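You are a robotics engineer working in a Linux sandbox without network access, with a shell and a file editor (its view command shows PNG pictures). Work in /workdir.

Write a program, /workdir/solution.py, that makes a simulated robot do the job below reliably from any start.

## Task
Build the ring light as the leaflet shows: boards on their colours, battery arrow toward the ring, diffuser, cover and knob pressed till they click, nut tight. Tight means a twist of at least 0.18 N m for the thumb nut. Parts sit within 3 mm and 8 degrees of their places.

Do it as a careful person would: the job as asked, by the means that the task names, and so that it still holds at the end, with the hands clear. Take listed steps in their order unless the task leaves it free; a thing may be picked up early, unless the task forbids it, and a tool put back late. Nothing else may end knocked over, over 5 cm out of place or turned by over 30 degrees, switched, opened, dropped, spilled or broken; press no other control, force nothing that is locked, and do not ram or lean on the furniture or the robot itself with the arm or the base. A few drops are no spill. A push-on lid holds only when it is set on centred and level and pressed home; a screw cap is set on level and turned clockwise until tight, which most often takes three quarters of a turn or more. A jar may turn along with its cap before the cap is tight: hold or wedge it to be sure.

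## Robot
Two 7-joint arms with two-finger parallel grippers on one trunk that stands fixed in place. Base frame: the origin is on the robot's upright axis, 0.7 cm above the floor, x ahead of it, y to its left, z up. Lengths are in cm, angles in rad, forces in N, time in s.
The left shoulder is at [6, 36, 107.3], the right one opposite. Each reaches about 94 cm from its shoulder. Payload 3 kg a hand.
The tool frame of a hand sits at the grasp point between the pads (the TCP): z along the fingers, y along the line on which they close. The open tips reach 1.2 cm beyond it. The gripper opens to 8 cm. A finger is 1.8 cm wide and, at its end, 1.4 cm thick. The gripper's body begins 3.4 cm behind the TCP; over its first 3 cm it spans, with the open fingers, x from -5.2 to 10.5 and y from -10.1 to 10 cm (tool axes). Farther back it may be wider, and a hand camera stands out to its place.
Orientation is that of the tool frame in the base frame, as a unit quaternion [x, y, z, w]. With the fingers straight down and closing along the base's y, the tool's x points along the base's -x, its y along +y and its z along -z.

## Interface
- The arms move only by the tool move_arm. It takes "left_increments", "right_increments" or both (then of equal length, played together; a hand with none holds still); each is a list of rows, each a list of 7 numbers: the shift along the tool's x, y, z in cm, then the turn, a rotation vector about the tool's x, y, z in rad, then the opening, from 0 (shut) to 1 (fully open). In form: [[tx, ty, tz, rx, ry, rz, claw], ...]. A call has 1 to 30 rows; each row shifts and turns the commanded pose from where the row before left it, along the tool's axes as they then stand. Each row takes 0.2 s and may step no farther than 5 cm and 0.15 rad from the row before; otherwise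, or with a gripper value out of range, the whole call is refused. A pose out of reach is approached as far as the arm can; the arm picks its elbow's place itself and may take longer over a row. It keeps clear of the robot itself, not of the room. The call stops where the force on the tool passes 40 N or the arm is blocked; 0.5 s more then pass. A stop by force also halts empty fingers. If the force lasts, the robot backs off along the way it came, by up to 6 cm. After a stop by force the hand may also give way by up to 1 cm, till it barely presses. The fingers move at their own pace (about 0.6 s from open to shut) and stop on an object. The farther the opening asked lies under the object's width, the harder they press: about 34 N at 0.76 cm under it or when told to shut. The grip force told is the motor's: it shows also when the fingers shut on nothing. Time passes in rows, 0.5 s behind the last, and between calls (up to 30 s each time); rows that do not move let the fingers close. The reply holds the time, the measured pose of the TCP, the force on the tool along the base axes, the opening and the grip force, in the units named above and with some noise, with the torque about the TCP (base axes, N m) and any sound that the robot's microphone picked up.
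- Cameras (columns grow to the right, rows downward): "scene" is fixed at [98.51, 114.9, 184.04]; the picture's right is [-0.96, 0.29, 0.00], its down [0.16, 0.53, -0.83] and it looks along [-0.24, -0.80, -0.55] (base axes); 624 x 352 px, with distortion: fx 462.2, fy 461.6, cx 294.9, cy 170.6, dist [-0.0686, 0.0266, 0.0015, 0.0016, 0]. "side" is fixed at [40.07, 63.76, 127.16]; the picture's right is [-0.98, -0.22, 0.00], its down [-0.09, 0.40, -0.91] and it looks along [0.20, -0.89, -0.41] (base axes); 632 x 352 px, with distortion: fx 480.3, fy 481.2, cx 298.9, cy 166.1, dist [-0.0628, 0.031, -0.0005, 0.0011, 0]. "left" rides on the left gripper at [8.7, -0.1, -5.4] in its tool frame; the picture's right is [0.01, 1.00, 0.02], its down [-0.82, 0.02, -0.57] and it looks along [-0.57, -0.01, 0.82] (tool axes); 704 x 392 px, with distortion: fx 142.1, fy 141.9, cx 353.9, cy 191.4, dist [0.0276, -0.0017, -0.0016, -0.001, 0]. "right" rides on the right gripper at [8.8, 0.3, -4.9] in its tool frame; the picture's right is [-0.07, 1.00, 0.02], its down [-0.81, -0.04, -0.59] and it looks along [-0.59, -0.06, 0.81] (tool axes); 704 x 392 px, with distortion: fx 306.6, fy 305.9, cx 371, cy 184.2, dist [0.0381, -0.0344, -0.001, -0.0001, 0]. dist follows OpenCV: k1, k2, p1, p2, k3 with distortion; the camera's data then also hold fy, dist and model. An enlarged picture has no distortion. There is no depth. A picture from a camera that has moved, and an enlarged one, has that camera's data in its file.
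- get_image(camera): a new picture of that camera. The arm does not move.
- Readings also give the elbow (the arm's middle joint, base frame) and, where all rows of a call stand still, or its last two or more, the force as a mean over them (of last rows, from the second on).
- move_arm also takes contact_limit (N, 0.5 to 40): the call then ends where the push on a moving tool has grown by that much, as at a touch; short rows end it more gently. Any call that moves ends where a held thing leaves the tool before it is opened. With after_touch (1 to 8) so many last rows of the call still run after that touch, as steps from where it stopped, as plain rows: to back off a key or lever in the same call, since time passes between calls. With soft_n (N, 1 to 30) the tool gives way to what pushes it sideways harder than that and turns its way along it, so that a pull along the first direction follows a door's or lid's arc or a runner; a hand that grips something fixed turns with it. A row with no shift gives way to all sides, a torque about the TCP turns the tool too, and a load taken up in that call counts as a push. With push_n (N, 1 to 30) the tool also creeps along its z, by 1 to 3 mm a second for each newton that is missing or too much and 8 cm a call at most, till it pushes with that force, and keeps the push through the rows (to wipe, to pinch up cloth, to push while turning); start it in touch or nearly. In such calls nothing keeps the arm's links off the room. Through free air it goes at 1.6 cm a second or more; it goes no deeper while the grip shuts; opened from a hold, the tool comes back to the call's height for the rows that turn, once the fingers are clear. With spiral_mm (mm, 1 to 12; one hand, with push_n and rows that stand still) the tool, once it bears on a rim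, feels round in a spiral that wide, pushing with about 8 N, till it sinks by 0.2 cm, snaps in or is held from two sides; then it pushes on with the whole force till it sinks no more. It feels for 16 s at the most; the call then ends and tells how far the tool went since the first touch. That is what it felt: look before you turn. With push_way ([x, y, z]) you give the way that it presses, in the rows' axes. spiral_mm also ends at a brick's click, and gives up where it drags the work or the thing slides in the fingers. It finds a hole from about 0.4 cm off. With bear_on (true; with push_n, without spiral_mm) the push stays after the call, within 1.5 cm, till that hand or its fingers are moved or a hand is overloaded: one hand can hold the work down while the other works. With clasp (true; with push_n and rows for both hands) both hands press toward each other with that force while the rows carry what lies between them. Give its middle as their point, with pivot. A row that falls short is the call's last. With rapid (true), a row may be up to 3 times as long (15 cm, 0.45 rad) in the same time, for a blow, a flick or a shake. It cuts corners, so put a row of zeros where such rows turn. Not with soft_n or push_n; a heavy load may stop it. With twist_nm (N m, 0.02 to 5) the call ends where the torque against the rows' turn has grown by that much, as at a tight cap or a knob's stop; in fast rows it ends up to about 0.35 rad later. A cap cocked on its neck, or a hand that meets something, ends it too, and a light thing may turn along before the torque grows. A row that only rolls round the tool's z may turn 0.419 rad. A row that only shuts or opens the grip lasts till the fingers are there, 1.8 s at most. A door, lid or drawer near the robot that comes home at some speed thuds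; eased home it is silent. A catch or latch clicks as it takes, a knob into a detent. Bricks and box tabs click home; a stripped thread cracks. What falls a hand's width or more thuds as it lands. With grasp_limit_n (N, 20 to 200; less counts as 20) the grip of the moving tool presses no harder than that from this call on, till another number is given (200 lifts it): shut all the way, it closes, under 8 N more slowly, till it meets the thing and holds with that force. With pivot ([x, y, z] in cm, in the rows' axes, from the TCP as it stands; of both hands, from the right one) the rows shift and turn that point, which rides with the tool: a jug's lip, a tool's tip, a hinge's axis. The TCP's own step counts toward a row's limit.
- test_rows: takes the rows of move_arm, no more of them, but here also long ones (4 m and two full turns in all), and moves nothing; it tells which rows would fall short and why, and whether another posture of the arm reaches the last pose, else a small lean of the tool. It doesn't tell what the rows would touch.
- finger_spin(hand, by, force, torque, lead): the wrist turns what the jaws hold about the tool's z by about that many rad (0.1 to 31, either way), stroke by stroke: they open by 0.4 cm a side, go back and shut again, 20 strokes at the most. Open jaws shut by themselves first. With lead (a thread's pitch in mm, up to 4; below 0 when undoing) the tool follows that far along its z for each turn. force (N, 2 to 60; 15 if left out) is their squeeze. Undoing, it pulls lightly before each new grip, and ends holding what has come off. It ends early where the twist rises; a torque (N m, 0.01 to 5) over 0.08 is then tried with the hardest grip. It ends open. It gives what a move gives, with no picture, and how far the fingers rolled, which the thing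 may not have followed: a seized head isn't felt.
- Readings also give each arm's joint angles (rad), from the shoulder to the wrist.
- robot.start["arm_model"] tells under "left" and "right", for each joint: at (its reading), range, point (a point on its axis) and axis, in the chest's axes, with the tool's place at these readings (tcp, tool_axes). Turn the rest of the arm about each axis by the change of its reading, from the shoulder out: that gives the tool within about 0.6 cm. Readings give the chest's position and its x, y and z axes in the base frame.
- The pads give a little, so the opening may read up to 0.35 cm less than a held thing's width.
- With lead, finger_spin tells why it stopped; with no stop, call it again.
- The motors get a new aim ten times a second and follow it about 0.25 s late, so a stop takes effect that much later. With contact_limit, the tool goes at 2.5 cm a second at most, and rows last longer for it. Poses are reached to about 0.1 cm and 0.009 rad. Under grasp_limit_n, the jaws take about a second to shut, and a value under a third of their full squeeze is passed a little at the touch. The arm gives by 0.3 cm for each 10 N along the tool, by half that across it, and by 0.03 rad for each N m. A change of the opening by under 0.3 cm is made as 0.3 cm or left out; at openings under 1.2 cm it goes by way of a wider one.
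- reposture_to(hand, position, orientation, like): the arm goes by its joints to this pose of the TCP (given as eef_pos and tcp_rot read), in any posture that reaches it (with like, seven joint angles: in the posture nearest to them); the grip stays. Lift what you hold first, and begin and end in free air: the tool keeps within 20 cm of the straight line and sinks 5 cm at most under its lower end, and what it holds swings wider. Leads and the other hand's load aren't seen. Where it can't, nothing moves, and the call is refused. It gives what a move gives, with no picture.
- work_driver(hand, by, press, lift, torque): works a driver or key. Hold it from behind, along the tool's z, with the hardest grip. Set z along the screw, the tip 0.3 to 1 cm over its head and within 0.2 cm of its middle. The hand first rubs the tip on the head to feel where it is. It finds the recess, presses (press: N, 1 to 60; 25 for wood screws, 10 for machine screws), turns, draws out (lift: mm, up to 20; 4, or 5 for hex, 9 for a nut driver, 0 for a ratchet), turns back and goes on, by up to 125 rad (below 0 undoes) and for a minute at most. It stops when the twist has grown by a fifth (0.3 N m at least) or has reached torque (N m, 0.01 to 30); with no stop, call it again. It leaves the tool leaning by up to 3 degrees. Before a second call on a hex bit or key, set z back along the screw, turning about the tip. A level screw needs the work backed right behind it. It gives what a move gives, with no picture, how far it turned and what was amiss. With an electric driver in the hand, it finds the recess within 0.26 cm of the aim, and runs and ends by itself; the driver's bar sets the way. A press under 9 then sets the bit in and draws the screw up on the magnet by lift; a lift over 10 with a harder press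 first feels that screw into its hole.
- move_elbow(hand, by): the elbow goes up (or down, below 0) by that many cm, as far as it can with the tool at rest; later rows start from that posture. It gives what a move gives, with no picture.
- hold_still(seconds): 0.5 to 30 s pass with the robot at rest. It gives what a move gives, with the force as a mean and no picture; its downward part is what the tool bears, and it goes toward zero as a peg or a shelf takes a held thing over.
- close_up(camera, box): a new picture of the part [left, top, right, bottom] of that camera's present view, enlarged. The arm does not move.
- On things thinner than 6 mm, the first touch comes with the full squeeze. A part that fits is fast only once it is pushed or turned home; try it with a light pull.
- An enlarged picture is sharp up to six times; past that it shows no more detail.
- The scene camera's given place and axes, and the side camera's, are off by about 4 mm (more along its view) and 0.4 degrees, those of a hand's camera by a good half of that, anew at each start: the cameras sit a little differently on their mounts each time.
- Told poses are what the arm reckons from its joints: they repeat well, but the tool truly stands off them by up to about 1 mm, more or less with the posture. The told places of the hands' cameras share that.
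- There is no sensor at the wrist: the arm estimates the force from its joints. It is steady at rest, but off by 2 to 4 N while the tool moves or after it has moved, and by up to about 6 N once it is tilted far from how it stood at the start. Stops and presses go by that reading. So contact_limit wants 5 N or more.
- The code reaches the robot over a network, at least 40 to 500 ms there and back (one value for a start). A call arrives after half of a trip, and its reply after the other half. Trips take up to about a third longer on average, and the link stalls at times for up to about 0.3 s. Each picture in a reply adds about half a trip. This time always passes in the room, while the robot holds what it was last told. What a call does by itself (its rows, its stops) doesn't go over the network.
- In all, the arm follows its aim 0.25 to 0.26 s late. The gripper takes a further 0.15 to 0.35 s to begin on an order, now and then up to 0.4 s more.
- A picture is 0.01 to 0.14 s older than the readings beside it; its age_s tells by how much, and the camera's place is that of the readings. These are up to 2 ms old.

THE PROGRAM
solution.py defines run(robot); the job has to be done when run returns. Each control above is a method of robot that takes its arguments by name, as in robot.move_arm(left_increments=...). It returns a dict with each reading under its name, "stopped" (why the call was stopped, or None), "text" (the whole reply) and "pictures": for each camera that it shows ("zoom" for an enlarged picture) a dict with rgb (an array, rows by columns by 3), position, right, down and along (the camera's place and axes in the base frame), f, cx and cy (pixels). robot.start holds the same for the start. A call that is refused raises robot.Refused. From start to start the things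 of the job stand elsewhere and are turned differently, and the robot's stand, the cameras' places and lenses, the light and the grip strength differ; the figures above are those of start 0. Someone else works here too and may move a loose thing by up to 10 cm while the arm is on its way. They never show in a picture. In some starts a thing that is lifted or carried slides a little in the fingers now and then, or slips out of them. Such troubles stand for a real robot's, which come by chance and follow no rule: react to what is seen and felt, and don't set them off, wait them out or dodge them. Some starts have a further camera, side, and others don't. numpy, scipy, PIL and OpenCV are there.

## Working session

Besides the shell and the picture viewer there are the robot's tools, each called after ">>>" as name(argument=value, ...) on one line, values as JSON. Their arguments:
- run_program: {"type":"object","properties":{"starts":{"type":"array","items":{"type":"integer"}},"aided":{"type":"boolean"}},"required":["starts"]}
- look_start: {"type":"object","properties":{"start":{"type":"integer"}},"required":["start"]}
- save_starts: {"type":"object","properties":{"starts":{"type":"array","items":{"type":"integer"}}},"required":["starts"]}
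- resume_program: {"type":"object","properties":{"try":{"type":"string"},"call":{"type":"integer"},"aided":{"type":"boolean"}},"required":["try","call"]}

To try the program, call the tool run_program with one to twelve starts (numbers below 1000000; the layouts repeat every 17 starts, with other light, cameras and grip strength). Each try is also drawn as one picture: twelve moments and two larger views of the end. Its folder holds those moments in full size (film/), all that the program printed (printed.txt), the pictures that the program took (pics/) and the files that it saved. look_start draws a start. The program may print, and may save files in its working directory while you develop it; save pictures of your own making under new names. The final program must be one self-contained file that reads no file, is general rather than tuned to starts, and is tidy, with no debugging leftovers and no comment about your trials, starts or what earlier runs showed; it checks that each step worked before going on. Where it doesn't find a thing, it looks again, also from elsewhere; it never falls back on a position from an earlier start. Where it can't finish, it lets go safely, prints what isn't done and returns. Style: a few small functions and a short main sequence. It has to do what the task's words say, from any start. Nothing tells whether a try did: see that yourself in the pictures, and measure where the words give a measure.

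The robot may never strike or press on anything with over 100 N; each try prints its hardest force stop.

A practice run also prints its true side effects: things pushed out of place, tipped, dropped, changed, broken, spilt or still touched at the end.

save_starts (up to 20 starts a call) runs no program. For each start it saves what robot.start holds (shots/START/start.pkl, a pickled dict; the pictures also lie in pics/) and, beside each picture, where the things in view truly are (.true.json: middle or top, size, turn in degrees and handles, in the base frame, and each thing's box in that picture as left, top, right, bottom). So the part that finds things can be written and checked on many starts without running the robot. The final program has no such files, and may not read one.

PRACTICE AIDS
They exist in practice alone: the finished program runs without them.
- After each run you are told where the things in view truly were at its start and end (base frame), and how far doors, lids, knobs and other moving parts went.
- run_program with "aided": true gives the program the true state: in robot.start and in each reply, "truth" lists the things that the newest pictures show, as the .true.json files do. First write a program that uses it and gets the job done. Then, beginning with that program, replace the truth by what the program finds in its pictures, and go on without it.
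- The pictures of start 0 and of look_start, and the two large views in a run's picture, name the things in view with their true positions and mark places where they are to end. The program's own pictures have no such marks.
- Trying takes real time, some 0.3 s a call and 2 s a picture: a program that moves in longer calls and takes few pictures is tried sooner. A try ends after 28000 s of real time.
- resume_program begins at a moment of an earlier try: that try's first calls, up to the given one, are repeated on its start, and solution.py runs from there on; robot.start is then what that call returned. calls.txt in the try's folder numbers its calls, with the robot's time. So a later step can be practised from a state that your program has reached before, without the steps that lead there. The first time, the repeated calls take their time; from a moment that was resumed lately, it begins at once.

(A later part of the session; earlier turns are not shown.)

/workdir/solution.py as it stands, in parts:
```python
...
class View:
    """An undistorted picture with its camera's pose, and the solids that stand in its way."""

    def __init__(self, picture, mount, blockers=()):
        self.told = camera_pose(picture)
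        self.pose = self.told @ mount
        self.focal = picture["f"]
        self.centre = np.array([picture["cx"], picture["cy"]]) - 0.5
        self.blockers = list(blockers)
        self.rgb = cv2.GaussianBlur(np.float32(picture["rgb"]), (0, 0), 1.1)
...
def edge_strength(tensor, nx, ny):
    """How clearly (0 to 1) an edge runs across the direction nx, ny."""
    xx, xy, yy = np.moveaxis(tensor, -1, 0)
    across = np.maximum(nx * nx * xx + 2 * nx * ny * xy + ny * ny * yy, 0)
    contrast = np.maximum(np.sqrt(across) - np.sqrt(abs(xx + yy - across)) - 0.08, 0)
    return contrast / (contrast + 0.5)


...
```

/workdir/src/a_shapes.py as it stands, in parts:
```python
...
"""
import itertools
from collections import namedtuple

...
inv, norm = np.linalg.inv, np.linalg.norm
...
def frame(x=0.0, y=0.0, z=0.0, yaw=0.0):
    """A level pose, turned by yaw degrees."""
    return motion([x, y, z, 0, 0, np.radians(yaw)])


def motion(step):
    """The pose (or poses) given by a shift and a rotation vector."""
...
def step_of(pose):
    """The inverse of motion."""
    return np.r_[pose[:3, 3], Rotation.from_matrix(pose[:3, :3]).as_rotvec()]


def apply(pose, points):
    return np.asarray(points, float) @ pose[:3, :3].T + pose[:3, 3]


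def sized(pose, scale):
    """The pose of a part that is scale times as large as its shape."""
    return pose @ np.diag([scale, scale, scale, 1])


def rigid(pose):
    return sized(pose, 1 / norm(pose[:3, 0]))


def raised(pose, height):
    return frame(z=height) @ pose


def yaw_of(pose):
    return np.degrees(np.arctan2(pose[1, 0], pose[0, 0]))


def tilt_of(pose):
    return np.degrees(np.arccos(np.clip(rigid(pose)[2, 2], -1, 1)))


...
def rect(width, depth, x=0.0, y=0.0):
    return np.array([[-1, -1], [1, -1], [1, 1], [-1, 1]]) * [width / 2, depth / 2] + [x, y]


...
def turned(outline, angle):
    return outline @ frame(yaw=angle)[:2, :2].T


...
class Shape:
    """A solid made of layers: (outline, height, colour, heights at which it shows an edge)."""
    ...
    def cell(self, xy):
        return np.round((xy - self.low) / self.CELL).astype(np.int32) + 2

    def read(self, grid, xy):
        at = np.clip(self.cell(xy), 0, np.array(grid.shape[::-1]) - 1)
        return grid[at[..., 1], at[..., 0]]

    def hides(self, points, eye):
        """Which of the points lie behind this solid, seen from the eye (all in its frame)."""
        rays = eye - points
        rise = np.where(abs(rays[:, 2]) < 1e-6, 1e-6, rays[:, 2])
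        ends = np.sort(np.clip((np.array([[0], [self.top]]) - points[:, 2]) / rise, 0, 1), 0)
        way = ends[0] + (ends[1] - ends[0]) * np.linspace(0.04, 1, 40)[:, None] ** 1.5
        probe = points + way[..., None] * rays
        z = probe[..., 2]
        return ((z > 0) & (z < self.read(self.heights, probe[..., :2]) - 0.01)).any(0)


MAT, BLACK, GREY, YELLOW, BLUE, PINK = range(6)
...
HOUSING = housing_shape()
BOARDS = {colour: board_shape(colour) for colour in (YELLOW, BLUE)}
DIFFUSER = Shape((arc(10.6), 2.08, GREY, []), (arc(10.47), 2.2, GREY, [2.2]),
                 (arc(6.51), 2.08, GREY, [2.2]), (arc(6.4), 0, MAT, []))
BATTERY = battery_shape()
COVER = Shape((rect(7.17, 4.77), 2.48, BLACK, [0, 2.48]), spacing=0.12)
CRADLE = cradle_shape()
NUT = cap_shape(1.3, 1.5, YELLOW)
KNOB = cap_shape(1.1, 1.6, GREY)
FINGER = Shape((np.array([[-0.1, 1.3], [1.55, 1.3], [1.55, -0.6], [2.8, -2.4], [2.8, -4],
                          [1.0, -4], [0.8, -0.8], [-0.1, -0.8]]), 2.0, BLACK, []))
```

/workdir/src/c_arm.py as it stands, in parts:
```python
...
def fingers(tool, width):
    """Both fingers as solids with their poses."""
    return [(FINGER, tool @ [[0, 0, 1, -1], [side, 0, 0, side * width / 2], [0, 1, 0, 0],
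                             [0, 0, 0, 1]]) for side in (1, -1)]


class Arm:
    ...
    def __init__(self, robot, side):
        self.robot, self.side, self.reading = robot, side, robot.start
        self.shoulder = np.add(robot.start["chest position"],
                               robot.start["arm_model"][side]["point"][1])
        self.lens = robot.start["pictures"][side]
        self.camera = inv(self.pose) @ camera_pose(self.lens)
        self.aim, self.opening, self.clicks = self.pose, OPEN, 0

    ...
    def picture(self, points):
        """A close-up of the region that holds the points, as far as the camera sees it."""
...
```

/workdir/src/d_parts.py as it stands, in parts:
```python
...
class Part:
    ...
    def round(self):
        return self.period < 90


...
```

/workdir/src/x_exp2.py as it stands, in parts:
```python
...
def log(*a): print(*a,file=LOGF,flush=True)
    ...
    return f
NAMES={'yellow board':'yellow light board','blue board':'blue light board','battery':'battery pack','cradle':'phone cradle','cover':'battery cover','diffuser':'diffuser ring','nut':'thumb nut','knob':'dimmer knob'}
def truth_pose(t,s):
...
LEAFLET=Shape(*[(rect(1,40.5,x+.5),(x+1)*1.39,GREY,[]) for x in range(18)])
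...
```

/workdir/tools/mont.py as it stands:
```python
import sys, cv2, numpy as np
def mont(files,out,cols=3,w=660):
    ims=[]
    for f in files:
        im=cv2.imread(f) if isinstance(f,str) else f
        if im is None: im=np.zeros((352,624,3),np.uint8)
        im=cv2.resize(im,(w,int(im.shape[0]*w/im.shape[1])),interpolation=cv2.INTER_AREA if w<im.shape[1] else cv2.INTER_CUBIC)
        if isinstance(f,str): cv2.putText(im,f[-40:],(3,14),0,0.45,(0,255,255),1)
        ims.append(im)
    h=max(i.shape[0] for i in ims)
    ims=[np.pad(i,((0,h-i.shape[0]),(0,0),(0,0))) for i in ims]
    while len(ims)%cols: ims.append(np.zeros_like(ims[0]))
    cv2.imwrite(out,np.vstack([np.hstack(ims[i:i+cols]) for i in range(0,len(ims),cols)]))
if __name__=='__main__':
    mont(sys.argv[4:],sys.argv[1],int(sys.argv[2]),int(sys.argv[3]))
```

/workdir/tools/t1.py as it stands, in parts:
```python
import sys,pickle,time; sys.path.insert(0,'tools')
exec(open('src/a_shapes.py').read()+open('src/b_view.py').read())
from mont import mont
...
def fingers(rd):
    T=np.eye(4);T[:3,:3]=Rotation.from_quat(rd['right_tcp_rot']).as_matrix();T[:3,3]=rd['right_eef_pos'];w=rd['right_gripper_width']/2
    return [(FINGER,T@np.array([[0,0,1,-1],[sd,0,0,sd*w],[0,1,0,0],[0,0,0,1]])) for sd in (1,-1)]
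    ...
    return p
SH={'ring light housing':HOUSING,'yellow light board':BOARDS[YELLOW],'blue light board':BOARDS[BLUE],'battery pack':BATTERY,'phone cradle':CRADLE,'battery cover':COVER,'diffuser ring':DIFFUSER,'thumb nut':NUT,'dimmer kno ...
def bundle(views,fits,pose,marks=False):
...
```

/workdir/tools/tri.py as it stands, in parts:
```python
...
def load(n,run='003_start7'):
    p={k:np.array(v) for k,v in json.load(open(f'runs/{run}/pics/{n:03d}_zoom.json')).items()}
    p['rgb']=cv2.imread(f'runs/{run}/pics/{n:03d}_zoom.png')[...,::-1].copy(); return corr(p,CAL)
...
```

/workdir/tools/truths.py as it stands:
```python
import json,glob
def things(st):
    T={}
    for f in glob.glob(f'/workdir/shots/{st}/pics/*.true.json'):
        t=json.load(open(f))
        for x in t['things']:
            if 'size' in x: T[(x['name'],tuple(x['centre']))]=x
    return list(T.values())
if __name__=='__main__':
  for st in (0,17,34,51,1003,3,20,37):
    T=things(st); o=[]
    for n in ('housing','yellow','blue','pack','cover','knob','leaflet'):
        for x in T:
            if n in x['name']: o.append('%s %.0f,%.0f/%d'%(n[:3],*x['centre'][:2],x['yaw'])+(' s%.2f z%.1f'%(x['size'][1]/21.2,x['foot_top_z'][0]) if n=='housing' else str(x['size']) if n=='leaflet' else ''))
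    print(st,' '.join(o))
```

```bash
cd /workdir
tail -28 runs/011_start20/log.txt | cut -c1-190 | head -18; grep -A6 "stage cover" runs/011_start34/log.txt | cut -c1-190 | head -8
```

```text
  fit 48 over q0.91 seen0.79 mm [ 0.7 -1.3  1.5] deg [ 0. -0.  0.]
  joint [-0.63 -0.35  0.92]
  down stopped in row 4 (right hand): the force on the tool changed by as much as was asked; the commanded pose now lies on the row's line, as far along as the tool got [-0.9, 1.7, 1.9]
TROUBLE down
{'name': 'dimmer knob', 'centre': [82.7, -45.5, 75.3], 'size': [2.4, 2.4, 1.7], 'yaw': -89.0, 'tilt': 0, 'foot_top_z': [74.5, 76.2]}
knob t=428 cost 2.0 pitch 0 w 2.37 open 3.57 plan 9.3s
  fit 49 hover q0.84 seen0.83 mm [-0.5 -0.1  0. ] deg [0. 0. 0.]
  fit 50 over q0.14 seen0.79 mm [3.7 2.8 0.1] deg [-0.  0.  0.]
TROUBLE lost
{'name': 'dimmer knob', 'centre': [78.7, -39.7, 75.3], 'size': [2.4, 2.4, 1.7], 'yaw': -93.0, 'tilt': 0, 'foot_top_z': [74.5, 76.2]}
knob t=437 cost 0.8 pitch 0 w 2.37 open 3.57 plan 17.0s
  fit 51 hover q0.81 seen0.83 mm [-0.2  0.1  0. ] deg [0. 0. 0.]
  fit 52 over q0.88 seen0.79 mm [ 0.4 -0.9  1.1] deg [ 0. -0.  0.]
  joint [-0.4  -0.13  0.57]
  down None [-1.6, 0.3, 1.7]
  width 2.23 exp 2.37 39.0 [-1.7, 0.3, 1.7]
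  fit 53 shut q0.85 seen0.55 mm [-0.7  0.4  0. ] deg [0. 0. 0.]
  width 2.23
stage cover cost 3.0 pitch 0 w 7.62 open 8.00
  fit 21 hover q1.00 seen0.65 mm [-1.1 -0.2 -0. ] deg [ 0.   0.  -0.4]
  fit 22 over q0.25 seen0.60 mm [-2.2 -3.5 -0.1] deg [0.  0.  0.7]
TROUBLE lost
{'name': 'battery cover', 'centre': [78.2, -43.0, 76.0], 'size': [7.6, 5.1, 2.6], 'yaw': 85.0, 'tilt': 0, 'foot_top_z': [74.7, 77.3]}
stage cover cost 5.1 pitch 0 w 7.62 open 8.00
  fit 23 hover q0.57 seen0.65 mm [-1.4  0.5 -0. ] deg [-0.  0. -0.]
  fit 24 over q0.74 seen0.65 mm [-0.5  2.6 -0.4] deg [ 0.  0. -0.]
```

```bash
cd /workdir && cp -r src out/src_v1 && python - <<'E'
s=open('src/a_shapes.py').read()
s=s.replace("import itertools\n","import copy\nimport itertools\n")
s=s.replace('''def raised(pose, height):''','''def levelled(pose):
    return frame(*pose[:3, 3], yaw_of(pose))


def raised(pose, height):''')
s=s.replace('''    def hides(self, points, eye):''','''    def grid(self, stride=1):
        """The points of the top side, at every stride-th cell."""
        heights = self.heights[::stride, ::stride]
        cells = np.dstack(np.indices(heights.shape)[::-1]) * stride - 2
        return np.dstack([cells * self.CELL + self.low, heights])

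    def surface(self, stride):
        points = self.grid(stride)
        return points[points[..., 2] > 0]

    def joined(self, other, pose, snug):
        """This solid with another one on it. Only a snug one's edges tell where both are."""
        both, xy = copy.copy(self), apply(inv(pose), self.grid())[..., :2]
        heights = other.read(other.heights, xy)
        both.heights = np.where(heights > 0, heights + np.float32(pose[2, 3]), self.heights)
        both.colours = np.where(heights > 0, other.read(other.colours, xy), self.colours)
        both.top = both.heights.max()
        if snug:
            both.points = np.vstack([self.points, apply(pose, other.points)])
            both.ahead = np.vstack([self.ahead, apply(pose, other.ahead)])
            both.trust = np.r_[self.trust, other.trust]
        return both

    def hides(self, points, eye):''')
s=s.replace('''FINGER = Shape(''','''LEAFLET = Shape((rect(2.5, 40.3, 1.25), 0.2, GREY, []), (rect(0, 38), 0.2, GREY, [0.25]))
EASEL = Shape(*[(rect(0.5, 43, x + 0.25), 1.4 * x + 0.7, GREY, []) for x in np.arange(0, 19, 0.4)])
FINGER = Shape(''')
open('src/a_shapes.py','w').write(s)
E
cat > src/b_view.py <<'E'
# ---------------------------------------------------------------- measuring by edges

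Fit = namedtuple("Fit", "pose quality matches")
Match = namedtuple("Match", "view points normals targets weights")


class View:
    """An undistorted picture with its camera's pose, and the solids that stand in its way."""

    def __init__(self, picture, mount, blockers=()):
        self.pose = camera_pose(picture) @ mount
        self.focal = picture["f"]
        self.centre = np.array([picture["cx"], picture["cy"]]) - 0.5
        self.blockers = list(blockers)
        self.rgb = cv2.GaussianBlur(np.float32(picture["rgb"]), (0, 0), 1.1)
        self.size = np.array(self.rgb.shape[1::-1])
        light = np.sqrt(cv2.blur(self.rgb.mean(2), (7, 7)) + 10)[..., None]
        gx, gy = (cv2.Sobel(self.rgb, -1, *order) / 8 / light for order in ((1, 0), (0, 1)))
        self.tensor = np.dstack([(gx * gx).sum(2), (gx * gy).sum(2), (gy * gy).sum(2)])
        self.edges = [edge_strength(self.tensor, np.cos(a), np.sin(a))
                      for a in np.float32(np.arange(12) * np.pi / 12)]

    def project(self, points):
        local = apply(inv(self.pose), points)
        return self.centre + self.focal * local[..., :2] / np.maximum(local[..., 2:], 0.1)

    def shown(self, shape, pose):
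        """The numbers of the shape's edge points that are in sight."""
        points = apply(pose, shape.points)
        pixels = self.project(points)
        seen = ((pixels > 3) & (pixels < self.size - 4)).all(-1)
        for solid, place in self.blockers + [(shape, pose)]:
            back = inv(place)
            seen[seen] = ~solid.hides(apply(back, points[seen]), apply(back, self.pose[:3, 3]))
        return np.flatnonzero(seen)

    def outline(self, shape, poses, chosen):
        """Pixels and unit normals of the chosen edge points, at each of the poses."""
        axes, origin = np.swapaxes(poses[:, :3, :3], 1, 2), poses[:, None, :3, 3]
        pixels = self.project(shape.points[chosen] @ axes + origin)
        along = self.project(shape.ahead[chosen] @ axes + origin) - pixels
        return pixels, along[..., ::-1] * [1, -1] / (norm(along, axis=-1, keepdims=True) + 1e-9)

    def cover(self, shape, poses, chosen, reach):
        """How well the chosen points find edges within reach pixels, at each of the poses."""
        spread = np.ones((2 * int(reach / 2) + 1,) * 2)
        maps = np.array([cv2.blur(cv2.dilate(m, spread), spread.shape) for m in self.edges])
        pixels, normals = self.outline(shape, poses, chosen)
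        u, v = np.moveaxis(np.clip(np.round(pixels).astype(int), 0, self.size - 1), -1, 0)
        kind = np.round(np.arctan2(normals[..., 1], normals[..., 0]) * 12 / np.pi).astype(int)
        return maps[kind % 12, v, u] @ np.sqrt(shape.trust[chosen])

    def nearest_edges(self, pixels, normals, reach):
        """Distance, merit and strength of the best edge along each normal."""
        offsets, rows = np.arange(-14, 15), np.arange(len(pixels))
        tensor = sample(self.tensor, pixels[:, None] + offsets[:, None] * normals[:, None])
        profile = edge_strength(tensor, normals[:, :1], normals[:, 1:])
        before, here, after = profile[:, :-2], profile[:, 1:-1], profile[:, 2:]
        bend = np.maximum(2 * here - before - after, 1e-6)
        shifts = offsets[1:-1] + np.clip((after - before) / (2 * bend), -0.5, 0.5)
        merit = here * (here > before) * (here >= after) * np.exp(-(shifts.T / reach).T ** 2 / 2)
        return [values[rows, merit.argmax(1)] for values in (shifts, merit, here)]


def camera_pose(picture):
    pose = np.eye(4)
    axes = np.column_stack([picture[name] for name in ("right", "down", "along")])
    pose[:3, :3], pose[:3, 3] = Rotation.from_matrix(axes).as_matrix(), picture["position"]
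    return pose


def sample(image, pixels):
    return cv2.remap(image, np.float32(pixels), None, cv2.INTER_LINEAR)


def edge_strength(tensor, nx, ny):
    """How clearly (0 to 1) an edge runs across the direction nx, ny."""
    xx, xy, yy = np.moveaxis(tensor, -1, 0)
    across = np.maximum(nx * nx * xx + 2 * nx * ny * xy + ny * ny * yy, 0)
    contrast = np.maximum(np.sqrt(across) - np.sqrt(abs(xx + yy - across)) - 0.08, 0)
    return contrast / (contrast + 0.5)


def in_sight(views, shape, pose):
    sights = [(view, view.shown(shape, pose)) for view in views]
    return [(view, chosen) for view, chosen in sights if len(chosen) > 10]


def search(views, shape, placed, span):
    """The step within span at which the shape's edges best cover those of the pictures."""
    random, free = np.random.default_rng(0), np.count_nonzero(span)
    best, travel = np.zeros((1, 6)), np.inf
    while free and travel > 4:
        steps = np.resize(best, (100 * free ** 2, 6))
        steps = np.vstack([best, steps + span * random.uniform(-1, 1, steps.shape)])
        scores, travel = np.zeros(len(steps)), 0
        for view, chosen in in_sight(views, shape, placed(best[0])):
            chosen = random.permutation(chosen)[:160]
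            pixels = view.outline(shape, placed(best[0] + np.eye(7, 6) * span), chosen)[0]
            travel = norm(pixels - pixels[-1], axis=2).mean(1).max()
            scores += view.cover(shape, placed(steps), chosen, travel * free / 14)
        best, span = steps[np.argsort(-scores)[:4 * free]], span * (0.2 + 0.07 * free)
    return best[0]


def fit(views, shape, pose, axes, span, slack=0.0):
    """Fits the shape's edges to the pictures.

    It may shift along and turn about the axes by span and, in the last fine steps, by slack.
    """
    def placed(steps):
        return axes @ motion(steps) @ inv(axes) @ pose

    step = search(views, shape, placed, np.array(span, float))
    prior = np.diag(1 / (np.maximum(span, slack) + 1e-6) ** 2)
    sights = in_sight(views, shape, placed(step))
    for width in (2.5, 2, 1.5, 1.2, 1, 1, 1):
        poses = placed(step + 1e-4 * np.eye(7, 6))
        stiffness, pull, matches, found, sought = prior, -prior @ step, [], 0, 1e-6
        for view, chosen in sights:
            points, trust = shape.points[chosen], shape.trust[chosen]
            pixels, normals = view.outline(shape, poses, chosen)
            slopes = ((pixels[:-1] - pixels[-1]) * normals[-1]).sum(2) / 1e-4
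            pixels, normals = pixels[-1], normals[-1]
            depth = norm(apply(poses[-1], points) - view.pose[:3, 3], axis=1)
            blur = np.hypot(0.9, 0.022 * view.focal / depth)
            shift, merit, strength = view.nearest_edges(pixels, normals, width * blur)
            weights = trust * merit * strength / blur ** 2
            stiffness, pull = stiffness + slopes * weights @ slopes.T, pull + slopes * weights @ shift
            found, sought = found + trust @ np.minimum(merit / 0.4, 1), sought + trust.sum()
            matches.append(Match(view, points, normals, pixels + shift[:, None] * normals, weights))
        step = step + np.linalg.solve(stiffness, pull)
    return Fit(placed(step), found / sought, matches)


def adjust(matches, pose):
    """The level pose and size of a thing, and the change of the camera's mount, that make
    the matches of several views agree."""
    def result(x):
        return sized(pose @ frame(*x[:4]), 1 + x[4]), motion(x[5:] * np.repeat([0.3, 0.005], 3))

    def misses(x):
        place, mount = result(x)
        parts = [3 * x[5:]]
        for view, points, normals, targets, weights in matches:
            pixels = view.project(apply(view.pose @ inv(view.pose @ mount) @ place, points))
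            parts.append(((pixels - targets) * normals).sum(1) * np.sqrt(weights))
        return np.concatenate(parts)

    return result(least_squares(misses, np.zeros(11)).x)


# ---------------------------------------------------------------- finding by colour

CORNER, EXTENT, CELL = np.array([35.0, -85.0]), np.array([80.0, 125.0]), 0.25
CHART = CORNER + CELL * np.dstack(np.indices((EXTENT / CELL).astype(int)))


def overhead(view, height):
    """The picture laid flat at a height: redness, blueness and brightness as logarithms.

    Places outside the picture, and in its lower part where the fingers are, are masked.
    """
    pixels = view.project(np.insert(CHART, 2, height, axis=2))
    limit = np.minimum(view.size - 2, view.centre + view.focal * np.array([9, 0.28]))
    unseen = ((pixels < 1) | (pixels > limit)).any(2)
    red, green, blue = np.moveaxis(np.log(sample(view.rgb, pixels) + 4), 2, 0)
    return np.ma.array([red - green, blue - green, np.maximum(red, green)], mask=[unseen] * 3)


def likeness(views, height, colour, tint):
    """How much (0 to 1) each place shows the colour, given the mat's tint."""
    maps = []
    for view in views:
        shades = overhead(view, height)
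        mat = (np.hypot(shades[0] - tint[0], shades[1] - tint[1]) < 0.09).filled(False)
        ground = np.median(shades.data[:, mat], 1) if mat.sum() > 200 else tint
        red, blue, light = shades - ground[:, None, None]
        lit = np.clip((light + 1.1) / 0.4, 0, 1)
        maps.append(np.clip({MAT: (0.12 - np.hypot(red, blue)) / 0.05 * lit,
                             BLACK: (-light - 0.4) / 0.5,
                             GREY: np.minimum((red + blue - 0.07) / 0.12,
                                              (0.17 - abs(red - 0.12)) / 0.07).clip(0, 1) * lit,
                             YELLOW: (-blue - 0.15) / 0.3,
                             BLUE: (blue - red - 0.2) / 0.3,
                             PINK: np.minimum((red - 0.25) / 0.15, blue / 0.15)}[colour], 0, 1))
    return np.float32(np.ma.mean(np.ma.array(maps), 0).filled(0))


def work_level(views):
    """The height at which the pictures, laid flat, agree best."""
    def agreement(height):
        details = []
        for shades in (overhead(view, height) for view in views):
            inner = cv2.erode(np.uint8(~shades.mask[2]), np.ones((17, 17)))
            fine, coarse = (cv2.GaussianBlur(shades.data[2], (0, 0), s) for s in (1, 3))
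            details.append(inner * np.tanh(8 * (fine - coarse)))
        return sum((a * b).sum() for a, b in itertools.combinations(details, 2))

    return max(views[0].pose[2, 3] - np.arange(28, 56, 0.7), key=agreement)


def candidates(chart, shape, scale, turns, count):
    """(score, x, y, yaw) of the places where a chart of likeness best shows the shape."""
    reach = int((shape.radius * scale + 1.5) / CELL)
    offsets = (np.dstack(np.indices((2 * reach + 1,) * 2)) - reach) * CELL / scale
    scores = []
    for turn in turns:
        inside = np.float32(shape.read(shape.colours, turned(offsets, -turn)) == shape.colour)
        around = cv2.dilate(inside, cv2.getStructuringElement(cv2.MORPH_ELLIPSE, (11, 11))) - inside
        scores.append(cv2.filter2D(chart, -1, inside / inside.sum() - around / around.sum()))
    best, turn = np.max(scores, 0), np.argmax(scores, 0)
    peaks = np.argwhere((best == ndimage.maximum_filter(best, 13)) & (best > 0.12))
    found = [(best[i, j], *CHART[i, j], turns[turn[i, j]]) for i, j in peaks]
    return sorted(found, reverse=True)[:count]

E
cat > tools/base.py <<'E'
import sys,pickle,time,glob; sys.path.insert(0,'/workdir/tools')
exec(''.join(open(f).read() for f in sorted(glob.glob('/workdir/src/[a-h]_*.py'))))
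from mont import mont
from truths import things
np.set_printoptions(precision=3,suppress=True,linewidth=170)
def draw(view,shape,pose,txt=''):
    im=np.clip(255*(view.rgb[...,::-1]/255)**.7,0,255).astype(np.uint8).copy()
    P=apply(pose,shape.points)[view.shown(shape,pose)]
    for u in view.project(P): cv2.circle(im,tuple(int(round(x*8)) for x in u),9,(0,0,255),-1,cv2.LINE_AA,3)
    cv2.putText(im,txt,(3,40),0,.7,(255,0,255),2); return im
def truth_pose(t,s):
    p=frame(*t['centre'][:2],t['foot_top_z'][0],t['yaw'])
    if 'housing' in t['name']: p=p@frame(-6.3*s)
    if 'light board' in t['name']: p=p@frame(0,.95*s,0,90)
    if 'leaflet' in t['name']: return p@frame(yaw=90)@frame(-9.25)
    return sized(p,s)
SH={'ring light leaflet':LEAFLET,'ring light housing':HOUSING,'yellow light board':BOARDS[YELLOW],'blue light board':BOARDS[BLUE],'battery pack':BATTERY,'phone cradle':CRADLE,'battery cover':COVER,'diffuser ring':DIFFUSER,'thumb nut':NUT,'dimmer knob':KNOB}
def fing(rd): return fingers(motion([*rd['right_eef_pos'],*Rotation.from_quat(rd['right_tcp_rot']).as_rotvec()]),rd['right_gripper_width'])
E
cat > tools/t2.py <<'E'
from base import *
CAL=pickle.load(open('out/cal.pkl','rb'))
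rng=np.random.default_rng(0)
for mode in (0,1):
  R={}
  for st_ in list(CAL)[:10-5*mode]:
    LOG,tags,st=pickle.load(open(f'runs/005_start{st_}/log.pkl','rb'))
    x=CAL[st_]; s=x[10]
    for (p,rd),t in zip(LOG,tags):
        if t[0]!='part' or t[1]['name'] not in SH: continue
        t=t[1]; sh=SH[t['name']]; tp=truth_pose(t,s); tp[2,3]=x[8]; t0=time.time()
        v=View(p,motion(x[:6]),fing(rd))
        rnd=sh in (NUT,KNOB,DIFFUSER)
        span=np.array([1.2,1.2,mode*.8,mode*.3,mode*.3,0 if rnd else .25])
        g=tp@motion(span*rng.uniform(-.8,.8,6))
        f=fit([v],sh,g,levelled(g),span)
        e=step_of(rigid(inv(tp)@f.pose)); d=f.pose[:3,3]-tp[:3,3]
        R.setdefault(t['name'],[]).append([st_,d[0],d[1],tilt_of(f.pose) if mode else np.degrees(e[5]),f.quality,time.time()-t0])
  for k,v in R.items():
    v=np.array(v); print(k,len(v),'max',abs(v[:,1:4]).max(0),'q',np.sort(v[:,4])[[0,1,len(v)//2,-1]].round(2),'t',v[:,5].mean().round(2))
E
python tools/t2.py
```

```text
yellow light board 20 max [0.182 0.133 0.547] q [0.98 0.98 1.   1.  ] t 0.15
blue light board 20 max [0.135 0.144 0.509] q [0.99 0.99 1.   1.  ] t 0.14
battery pack 10 max [0.058 0.126 0.422] q [0.78 0.79 0.83 0.94] t 0.15
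battery cover 10 max [0.146 0.109 0.423] q [0.93 0.95 0.99 0.99] t 0.14
dimmer knob 10 max [0.169 0.15  0.   ] q [0.62 0.69 0.76 0.82] t 0.09
thumb nut 10 max [0.118 0.151 0.   ] q [0.63 0.71 0.78 0.95] t 0.09
phone cradle 10 max [0.162 0.097 0.411] q [0.82 0.87 0.91 0.96] t 0.15
diffuser ring 10 max [0.316 0.129 0.   ] q [0.99 0.99 1.   1.  ] t 0.09
yellow light board 10 max [0.128 0.137 0.537] q [0.99 1.   1.   1.  ] t 0.58
blue light board 10 max [0.104 0.132 0.712] q [0.99 1.   1.   1.  ] t 0.58
battery pack 5 max [ 0.259  0.7   10.714] q [0.87 0.87 0.9  0.92] t 0.68
battery cover 5 max [0.157 0.1   0.756] q [0.97 0.98 0.99 0.99] t 0.66
dimmer knob 5 max [0.356 0.194 3.25 ] q [0.72 0.72 0.8  0.83] t 0.42
thumb nut 5 max [0.241 0.37  9.542] q [0.79 0.82 0.83 0.98] t 0.42
phone cradle 5 max [0.181 0.075 0.451] q [0.89 0.92 0.93 0.96] t 0.7
diffuser ring 5 max [0.295 0.066 0.32 ] q [0.99 1.   1.   1.  ] t 0.35
```

```bash
cd /workdir && ls -la . src tools
```

```text
.:
total 68
drwxr-xr-x  9 agent agent  4096 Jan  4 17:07 .
drwxr-xr-x 22 root  root   4096 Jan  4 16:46 ..
drwxr-xr-x  3 agent agent  4096 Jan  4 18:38 out
drwxr-xr-x  2 agent agent  4096 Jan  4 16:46 pics
drwxr-xr-x 31 agent agent  4096 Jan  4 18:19 runs
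drwxr-xr-x 25 agent agent  4096 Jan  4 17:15 shots
-rw-r--r--  1 agent agent 25080 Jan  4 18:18 solution.py
drwxr-xr-x  2 agent agent  4096 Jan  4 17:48 src
drwxr-xr-x  3 agent agent  4096 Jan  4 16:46 start0
drwxr-xr-x  2 agent agent  4096 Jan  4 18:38 tools

src:
total 68
drwxr-xr-x 2 agent agent  4096 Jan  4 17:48 .
drwxr-xr-x 9 agent agent  4096 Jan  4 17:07 ..
-rw-r--r-- 1 agent agent  9238 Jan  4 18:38 a_shapes.py
-rw-r--r-- 1 agent agent 11069 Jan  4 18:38 b_view.py
-rw-r--r-- 1 agent agent  4606 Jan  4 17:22 c_arm.py
-rw-r--r-- 1 agent agent  3543 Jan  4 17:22 d_parts.py
-rw-r--r-- 1 agent agent  1046 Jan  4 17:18 x_exp1.py
-rw-r--r-- 1 agent agent 11286 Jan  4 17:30 x_exp2.py
-rw-r--r-- 1 agent agent   900 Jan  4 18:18 x_exp3.py
-rw-r--r-- 1 agent agent   876 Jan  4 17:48 x_shim.py

tools:
total 60
drwxr-xr-x 2 agent agent 4096 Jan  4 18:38 .
drwxr-xr-x 9 agent agent 4096 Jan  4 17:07 ..
-rw-r--r-- 1 agent agent 1269 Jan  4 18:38 base.py
-rw-r--r-- 1 agent agent 2564 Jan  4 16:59 cal1.py
-rw-r--r-- 1 agent agent 2906 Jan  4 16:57 lib0.py
-rw-r--r-- 1 agent agent  780 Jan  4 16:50 mont.py
-rw-r--r-- 1 agent agent 4937 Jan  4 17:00 prof.py
-rw-r--r-- 1 agent agent  605 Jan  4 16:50 summ.py
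-rw-r--r-- 1 agent agent 2912 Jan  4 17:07 t1.py
-rw-r--r-- 1 agent agent 1026 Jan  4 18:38 t2.py
-rw-r--r-- 1 agent agent 1304 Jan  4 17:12 t3.py
-rw-r--r-- 1 agent agent 2745 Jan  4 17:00 tri.py
-rw-r--r-- 1 agent agent  674 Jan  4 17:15 truths.py
-rw-r--r-- 1 agent agent  427 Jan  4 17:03 v1.py
```

```bash
cd /workdir && cat src/a_shapes.py
```

```text
"""Builds the ring light with the right arm and its hand camera.

Every part is found by its colours, measured by fitting its edges in a close-up, carried to
its seat on the housing, measured again in the fingers, set in by touch and then checked.
Lengths are in cm and poses are 4x4 matrices in the base frame.
"""
import copy
import itertools
from collections import namedtuple

import cv2
import numpy as np
from scipy import ndimage
from scipy.optimize import least_squares
from scipy.spatial.transform import Rotation

inv, norm = np.linalg.inv, np.linalg.norm


class Trouble(Exception):
    """A step did not go as planned."""


# ---------------------------------------------------------------- geometry

def frame(x=0.0, y=0.0, z=0.0, yaw=0.0):
    """A level pose, turned by yaw degrees."""
    return motion([x, y, z, 0, 0, np.radians(yaw)])


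def motion(step):
    """The pose (or poses) given by a shift and a rotation vector."""
    step = np.asarray(step, float)
    pose = np.zeros(step.shape[:-1] + (4, 4))
    pose[..., :3, :3] = Rotation.from_rotvec(step[..., 3:]).as_matrix()
    pose[..., :3, 3], pose[..., 3, 3] = step[..., :3], 1
    return pose


def step_of(pose):
    """The inverse of motion."""
    return np.r_[pose[:3, 3], Rotation.from_matrix(pose[:3, :3]).as_rotvec()]


def apply(pose, points):
    return np.asarray(points, float) @ pose[:3, :3].T + pose[:3, 3]


def sized(pose, scale):
    """The pose of a part that is scale times as large as its shape."""
    return pose @ np.diag([scale, scale, scale, 1])


def rigid(pose):
    return sized(pose, 1 / norm(pose[:3, 0]))


def levelled(pose):
    return frame(*pose[:3, 3], yaw_of(pose))


def raised(pose, height):
    return frame(z=height) @ pose


def yaw_of(pose):
    return np.degrees(np.arctan2(pose[1, 0], pose[0, 0]))


def tilt_of(pose):
    return np.degrees(np.arccos(np.clip(rigid(pose)[2, 2], -1, 1)))


def wrap(angle, period=360):
    return (angle + period / 2) % period - period / 2


def rect(width, depth, x=0.0, y=0.0):
    return np.array([[-1, -1], [1, -1], [1, 1], [-1, 1]]) * [width / 2, depth / 2] + [x, y]


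def arc(radius, x=0.0, y=0.0, start=0, end=357):
    angle = np.radians(np.linspace(start, end, abs(end - start) // 3 + 1))
    return radius * np.c_[np.cos(angle), np.sin(angle)] + [x, y]


def turned(outline, angle):
    return outline @ frame(yaw=angle)[:2, :2].T


# ---------------------------------------------------------------- the kit, at its nominal size

class Shape:
    """A solid made of layers: (outline, height, colour, heights at which it shows an edge)."""
    CELL = 0.025

    def __init__(self, *layers, spacing=0.2):
        corners = np.vstack([layer[0] for layer in layers])
        self.low, self.high = corners.min(0), corners.max(0)
        self.top = max(layer[1] for layer in layers)
        self.radius = norm(corners, axis=1).max()
        self.colour = layers[0][2]
        size = self.cell(self.high)[::-1] + 3
        self.heights, self.colours = np.zeros(size, np.float32), np.zeros(size, np.uint8)
        edges = []
        for outline, height, colour, levels in layers:
            cv2.fillPoly(self.heights, [self.cell(outline)], height)
            cv2.fillPoly(self.colours, [self.cell(outline)], colour)
            ring = np.vstack([outline, outline[:1]])
            way = np.r_[0, np.cumsum(norm(np.diff(ring, axis=0), axis=1))]
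            count = 4 * int(np.ceil(way[-1] / spacing / 4))
            at = (np.arange(count) + 0.5) * way[-1] / count
            xy, ahead = (np.c_[np.interp(a, way, ring[:, 0]), np.interp(a, way, ring[:, 1])]
                         for a in (at, at + 0.01))
            for z in np.multiply.outer(levels, np.ones(count)):
                trust = (0.3 if colour in (BLACK, MAT) else 1) * np.where(z > 0, 1, 0.3)
                edges.append(np.c_[xy, z, ahead, z, trust])
        self.heights = cv2.erode(self.heights, np.ones((3, 3)))
        edges = np.vstack(edges or [np.zeros((0, 7))])
        self.points, self.ahead, self.trust = edges[:, :3], edges[:, 3:6], edges[:, 6]

    def cell(self, xy):
        return np.round((xy - self.low) / self.CELL).astype(np.int32) + 2

    def read(self, grid, xy):
        at = np.clip(self.cell(xy), 0, np.array(grid.shape[::-1]) - 1)
        return grid[at[..., 1], at[..., 0]]

    def grid(self, stride=1):
        """The points of the top side, at every stride-th cell."""
        heights = self.heights[::stride, ::stride]
        cells = np.dstack(np.indices(heights.shape)[::-1]) * stride - 2
        return np.dstack([cells * self.CELL + self.low, heights])

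    def surface(self, stride):
        points = self.grid(stride)
        return points[points[..., 2] > 0]

    def joined(self, other, pose, snug):
        """This solid with another one on it. Only a snug one's edges tell where both are."""
        both, xy = copy.copy(self), apply(inv(pose), self.grid())[..., :2]
        heights = other.read(other.heights, xy)
        both.heights = np.where(heights > 0, heights + np.float32(pose[2, 3]), self.heights)
        both.colours = np.where(heights > 0, other.read(other.colours, xy), self.colours)
        both.top = both.heights.max()
        if snug:
            both.points = np.vstack([self.points, apply(pose, other.points)])
            both.ahead = np.vstack([self.ahead, apply(pose, other.ahead)])
            both.trust = np.r_[self.trust, other.trust]
        return both

    def hides(self, points, eye):
        """Which of the points lie behind this solid, seen from the eye (all in its frame)."""
        rays = eye - points
        rise = np.where(abs(rays[:, 2]) < 1e-6, 1e-6, rays[:, 2])
        ends = np.sort(np.clip((np.array([[0], [self.top]]) - points[:, 2]) / rise, 0, 1), 0)
        way = ends[0] + (ends[1] - ends[0]) * np.linspace(0.04, 1, 40)[:, None] ** 1.5
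        probe = points + way[..., None] * rays
        z = probe[..., 2]
        return ((z > 0) & (z < self.read(self.heights, probe[..., :2]) - 0.01)).any(0)


MAT, BLACK, GREY, YELLOW, BLUE, PINK = range(6)
POCKET, TRAY, SHAFT, FLOOR, HUB = 8.5, 15.3, 21.2, 1.0, 1.4


def housing_shape():
    window = np.vstack([arc(6.4, start=10, end=170), arc(1.78, start=142, end=38)])
    body = np.vstack([arc(10.6, start=14, end=346), [[23.12, -2.5], [23.12, 2.5]]])
    return Shape(
        (body, FLOOR, BLACK, [0, FLOOR]),
        (arc(10.3), 1.87, BLACK, [1.87]), (arc(10.08), FLOOR, BLACK, []),
        (arc(6.95), 1.87, BLACK, []), (arc(6.72), FLOOR, BLACK, [1.87]),
        *[(side * window, 0, MAT, [0, FLOOR]) for side in (1, -1)],
        (arc(1.78), HUB, BLACK, [HUB]), (rect(1, 1), 2.1, BLACK, []), (arc(0.3), 3.2, GREY, []),
        *[(turned(arc(0.8, POCKET), a), FLOOR, YELLOW if a % 180 else BLUE, [FLOOR])
          for a in range(0, 360, 90)],
        (rect(6.66, 4.22, TRAY), 1.95, BLACK, [1.95]), (rect(6.14, 3.76, TRAY), FLOOR, BLACK, []),
        *[(rect(1.2, 0.8, 13.03, y), FLOOR, YELLOW, [1.02]) for y in (-0.8, 0.8)],
        (arc(0.9, SHAFT), HUB, GREY, [HUB]), (arc(0.3, SHAFT), 2.4, GREY, []),
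        spacing=0.3)


def board_shape(colour):
    plate = np.vstack([arc(9.92, start=-43, end=43), arc(7.08, start=43, end=-43)])
    lamps = [turned(rect(0.5, 0.5, r), side * a)
             for r in (7.8, 9.2) for a in (14, 22, 30, 38) for side in (1, -1)]
    return Shape((plate - [POCKET, 0], 0.3, colour, [0.3]),
                 *[(lamp - [POCKET, 0], 0.3, GREY, [0.35]) for lamp in lamps],
                 (rect(1.37, 1.77), 1.68, GREY, [1.68]), spacing=0.26)


def battery_shape():
    label = [np.array([[-1.17, 0], [-0.45, -0.74], [-0.45, 0.74]]),
             rect(2.3, 1.46, 1.28), rect(1.4, 1.03, 1.01)]
    return Shape((rect(5.9, 3.5), 2.05, GREY, [0, 2.05]),
                 *[(rect(1.3, 0.88, -2.17, y), 2.05, YELLOW, [2.11]) for y in (-0.79, 0.79)],
                 *[(mark, 2.05, GREY, [2.11]) for mark in label], spacing=0.15)


def cradle_shape():
    return Shape((rect(2.78, 9.16), 0.78, PINK, [0, 0.78]), (rect(1.06, 1.06), 0, PINK, [0.8]),
                 *[(rect(2.5, 0.3, 0, y), 3.7, BLACK, []) for y in (-3.9, 3.9)],
                 *[(rect(2.76, 0.56, 0, y), 3.96, PINK, [3.96]) for y in (-4.29, 4.29)],
                 spacing=0.12)


def cap_shape(radius, height, colour):
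    return Shape((arc(radius), height - 0.1, colour, [0, height - 0.1]),
                 (arc(radius - 0.1), height, colour, [height]), spacing=0.08)


HOUSING = housing_shape()
BOARDS = {colour: board_shape(colour) for colour in (YELLOW, BLUE)}
DIFFUSER = Shape((arc(10.6), 2.08, GREY, []), (arc(10.47), 2.2, GREY, [2.2]),
                 (arc(6.51), 2.08, GREY, [2.2]), (arc(6.4), 0, MAT, []))
BATTERY = battery_shape()
COVER = Shape((rect(7.17, 4.77), 2.48, BLACK, [0, 2.48]), spacing=0.12)
CRADLE = cradle_shape()
NUT = cap_shape(1.3, 1.5, YELLOW)
KNOB = cap_shape(1.1, 1.6, GREY)
LEAFLET = Shape((rect(2.5, 40.3, 1.25), 0.2, GREY, []), (rect(0, 38), 0.2, GREY, [0.25]))
EASEL = Shape(*[(rect(0.5, 43, x + 0.25), 1.4 * x + 0.7, GREY, []) for x in np.arange(0, 19, 0.4)])
FINGER = Shape((np.array([[-0.1, 1.3], [1.55, 1.3], [1.55, -0.6], [2.8, -2.4], [2.8, -4],
                          [1.0, -4], [0.8, -0.8], [-0.1, -0.8]]), 2.0, BLACK, []))
```

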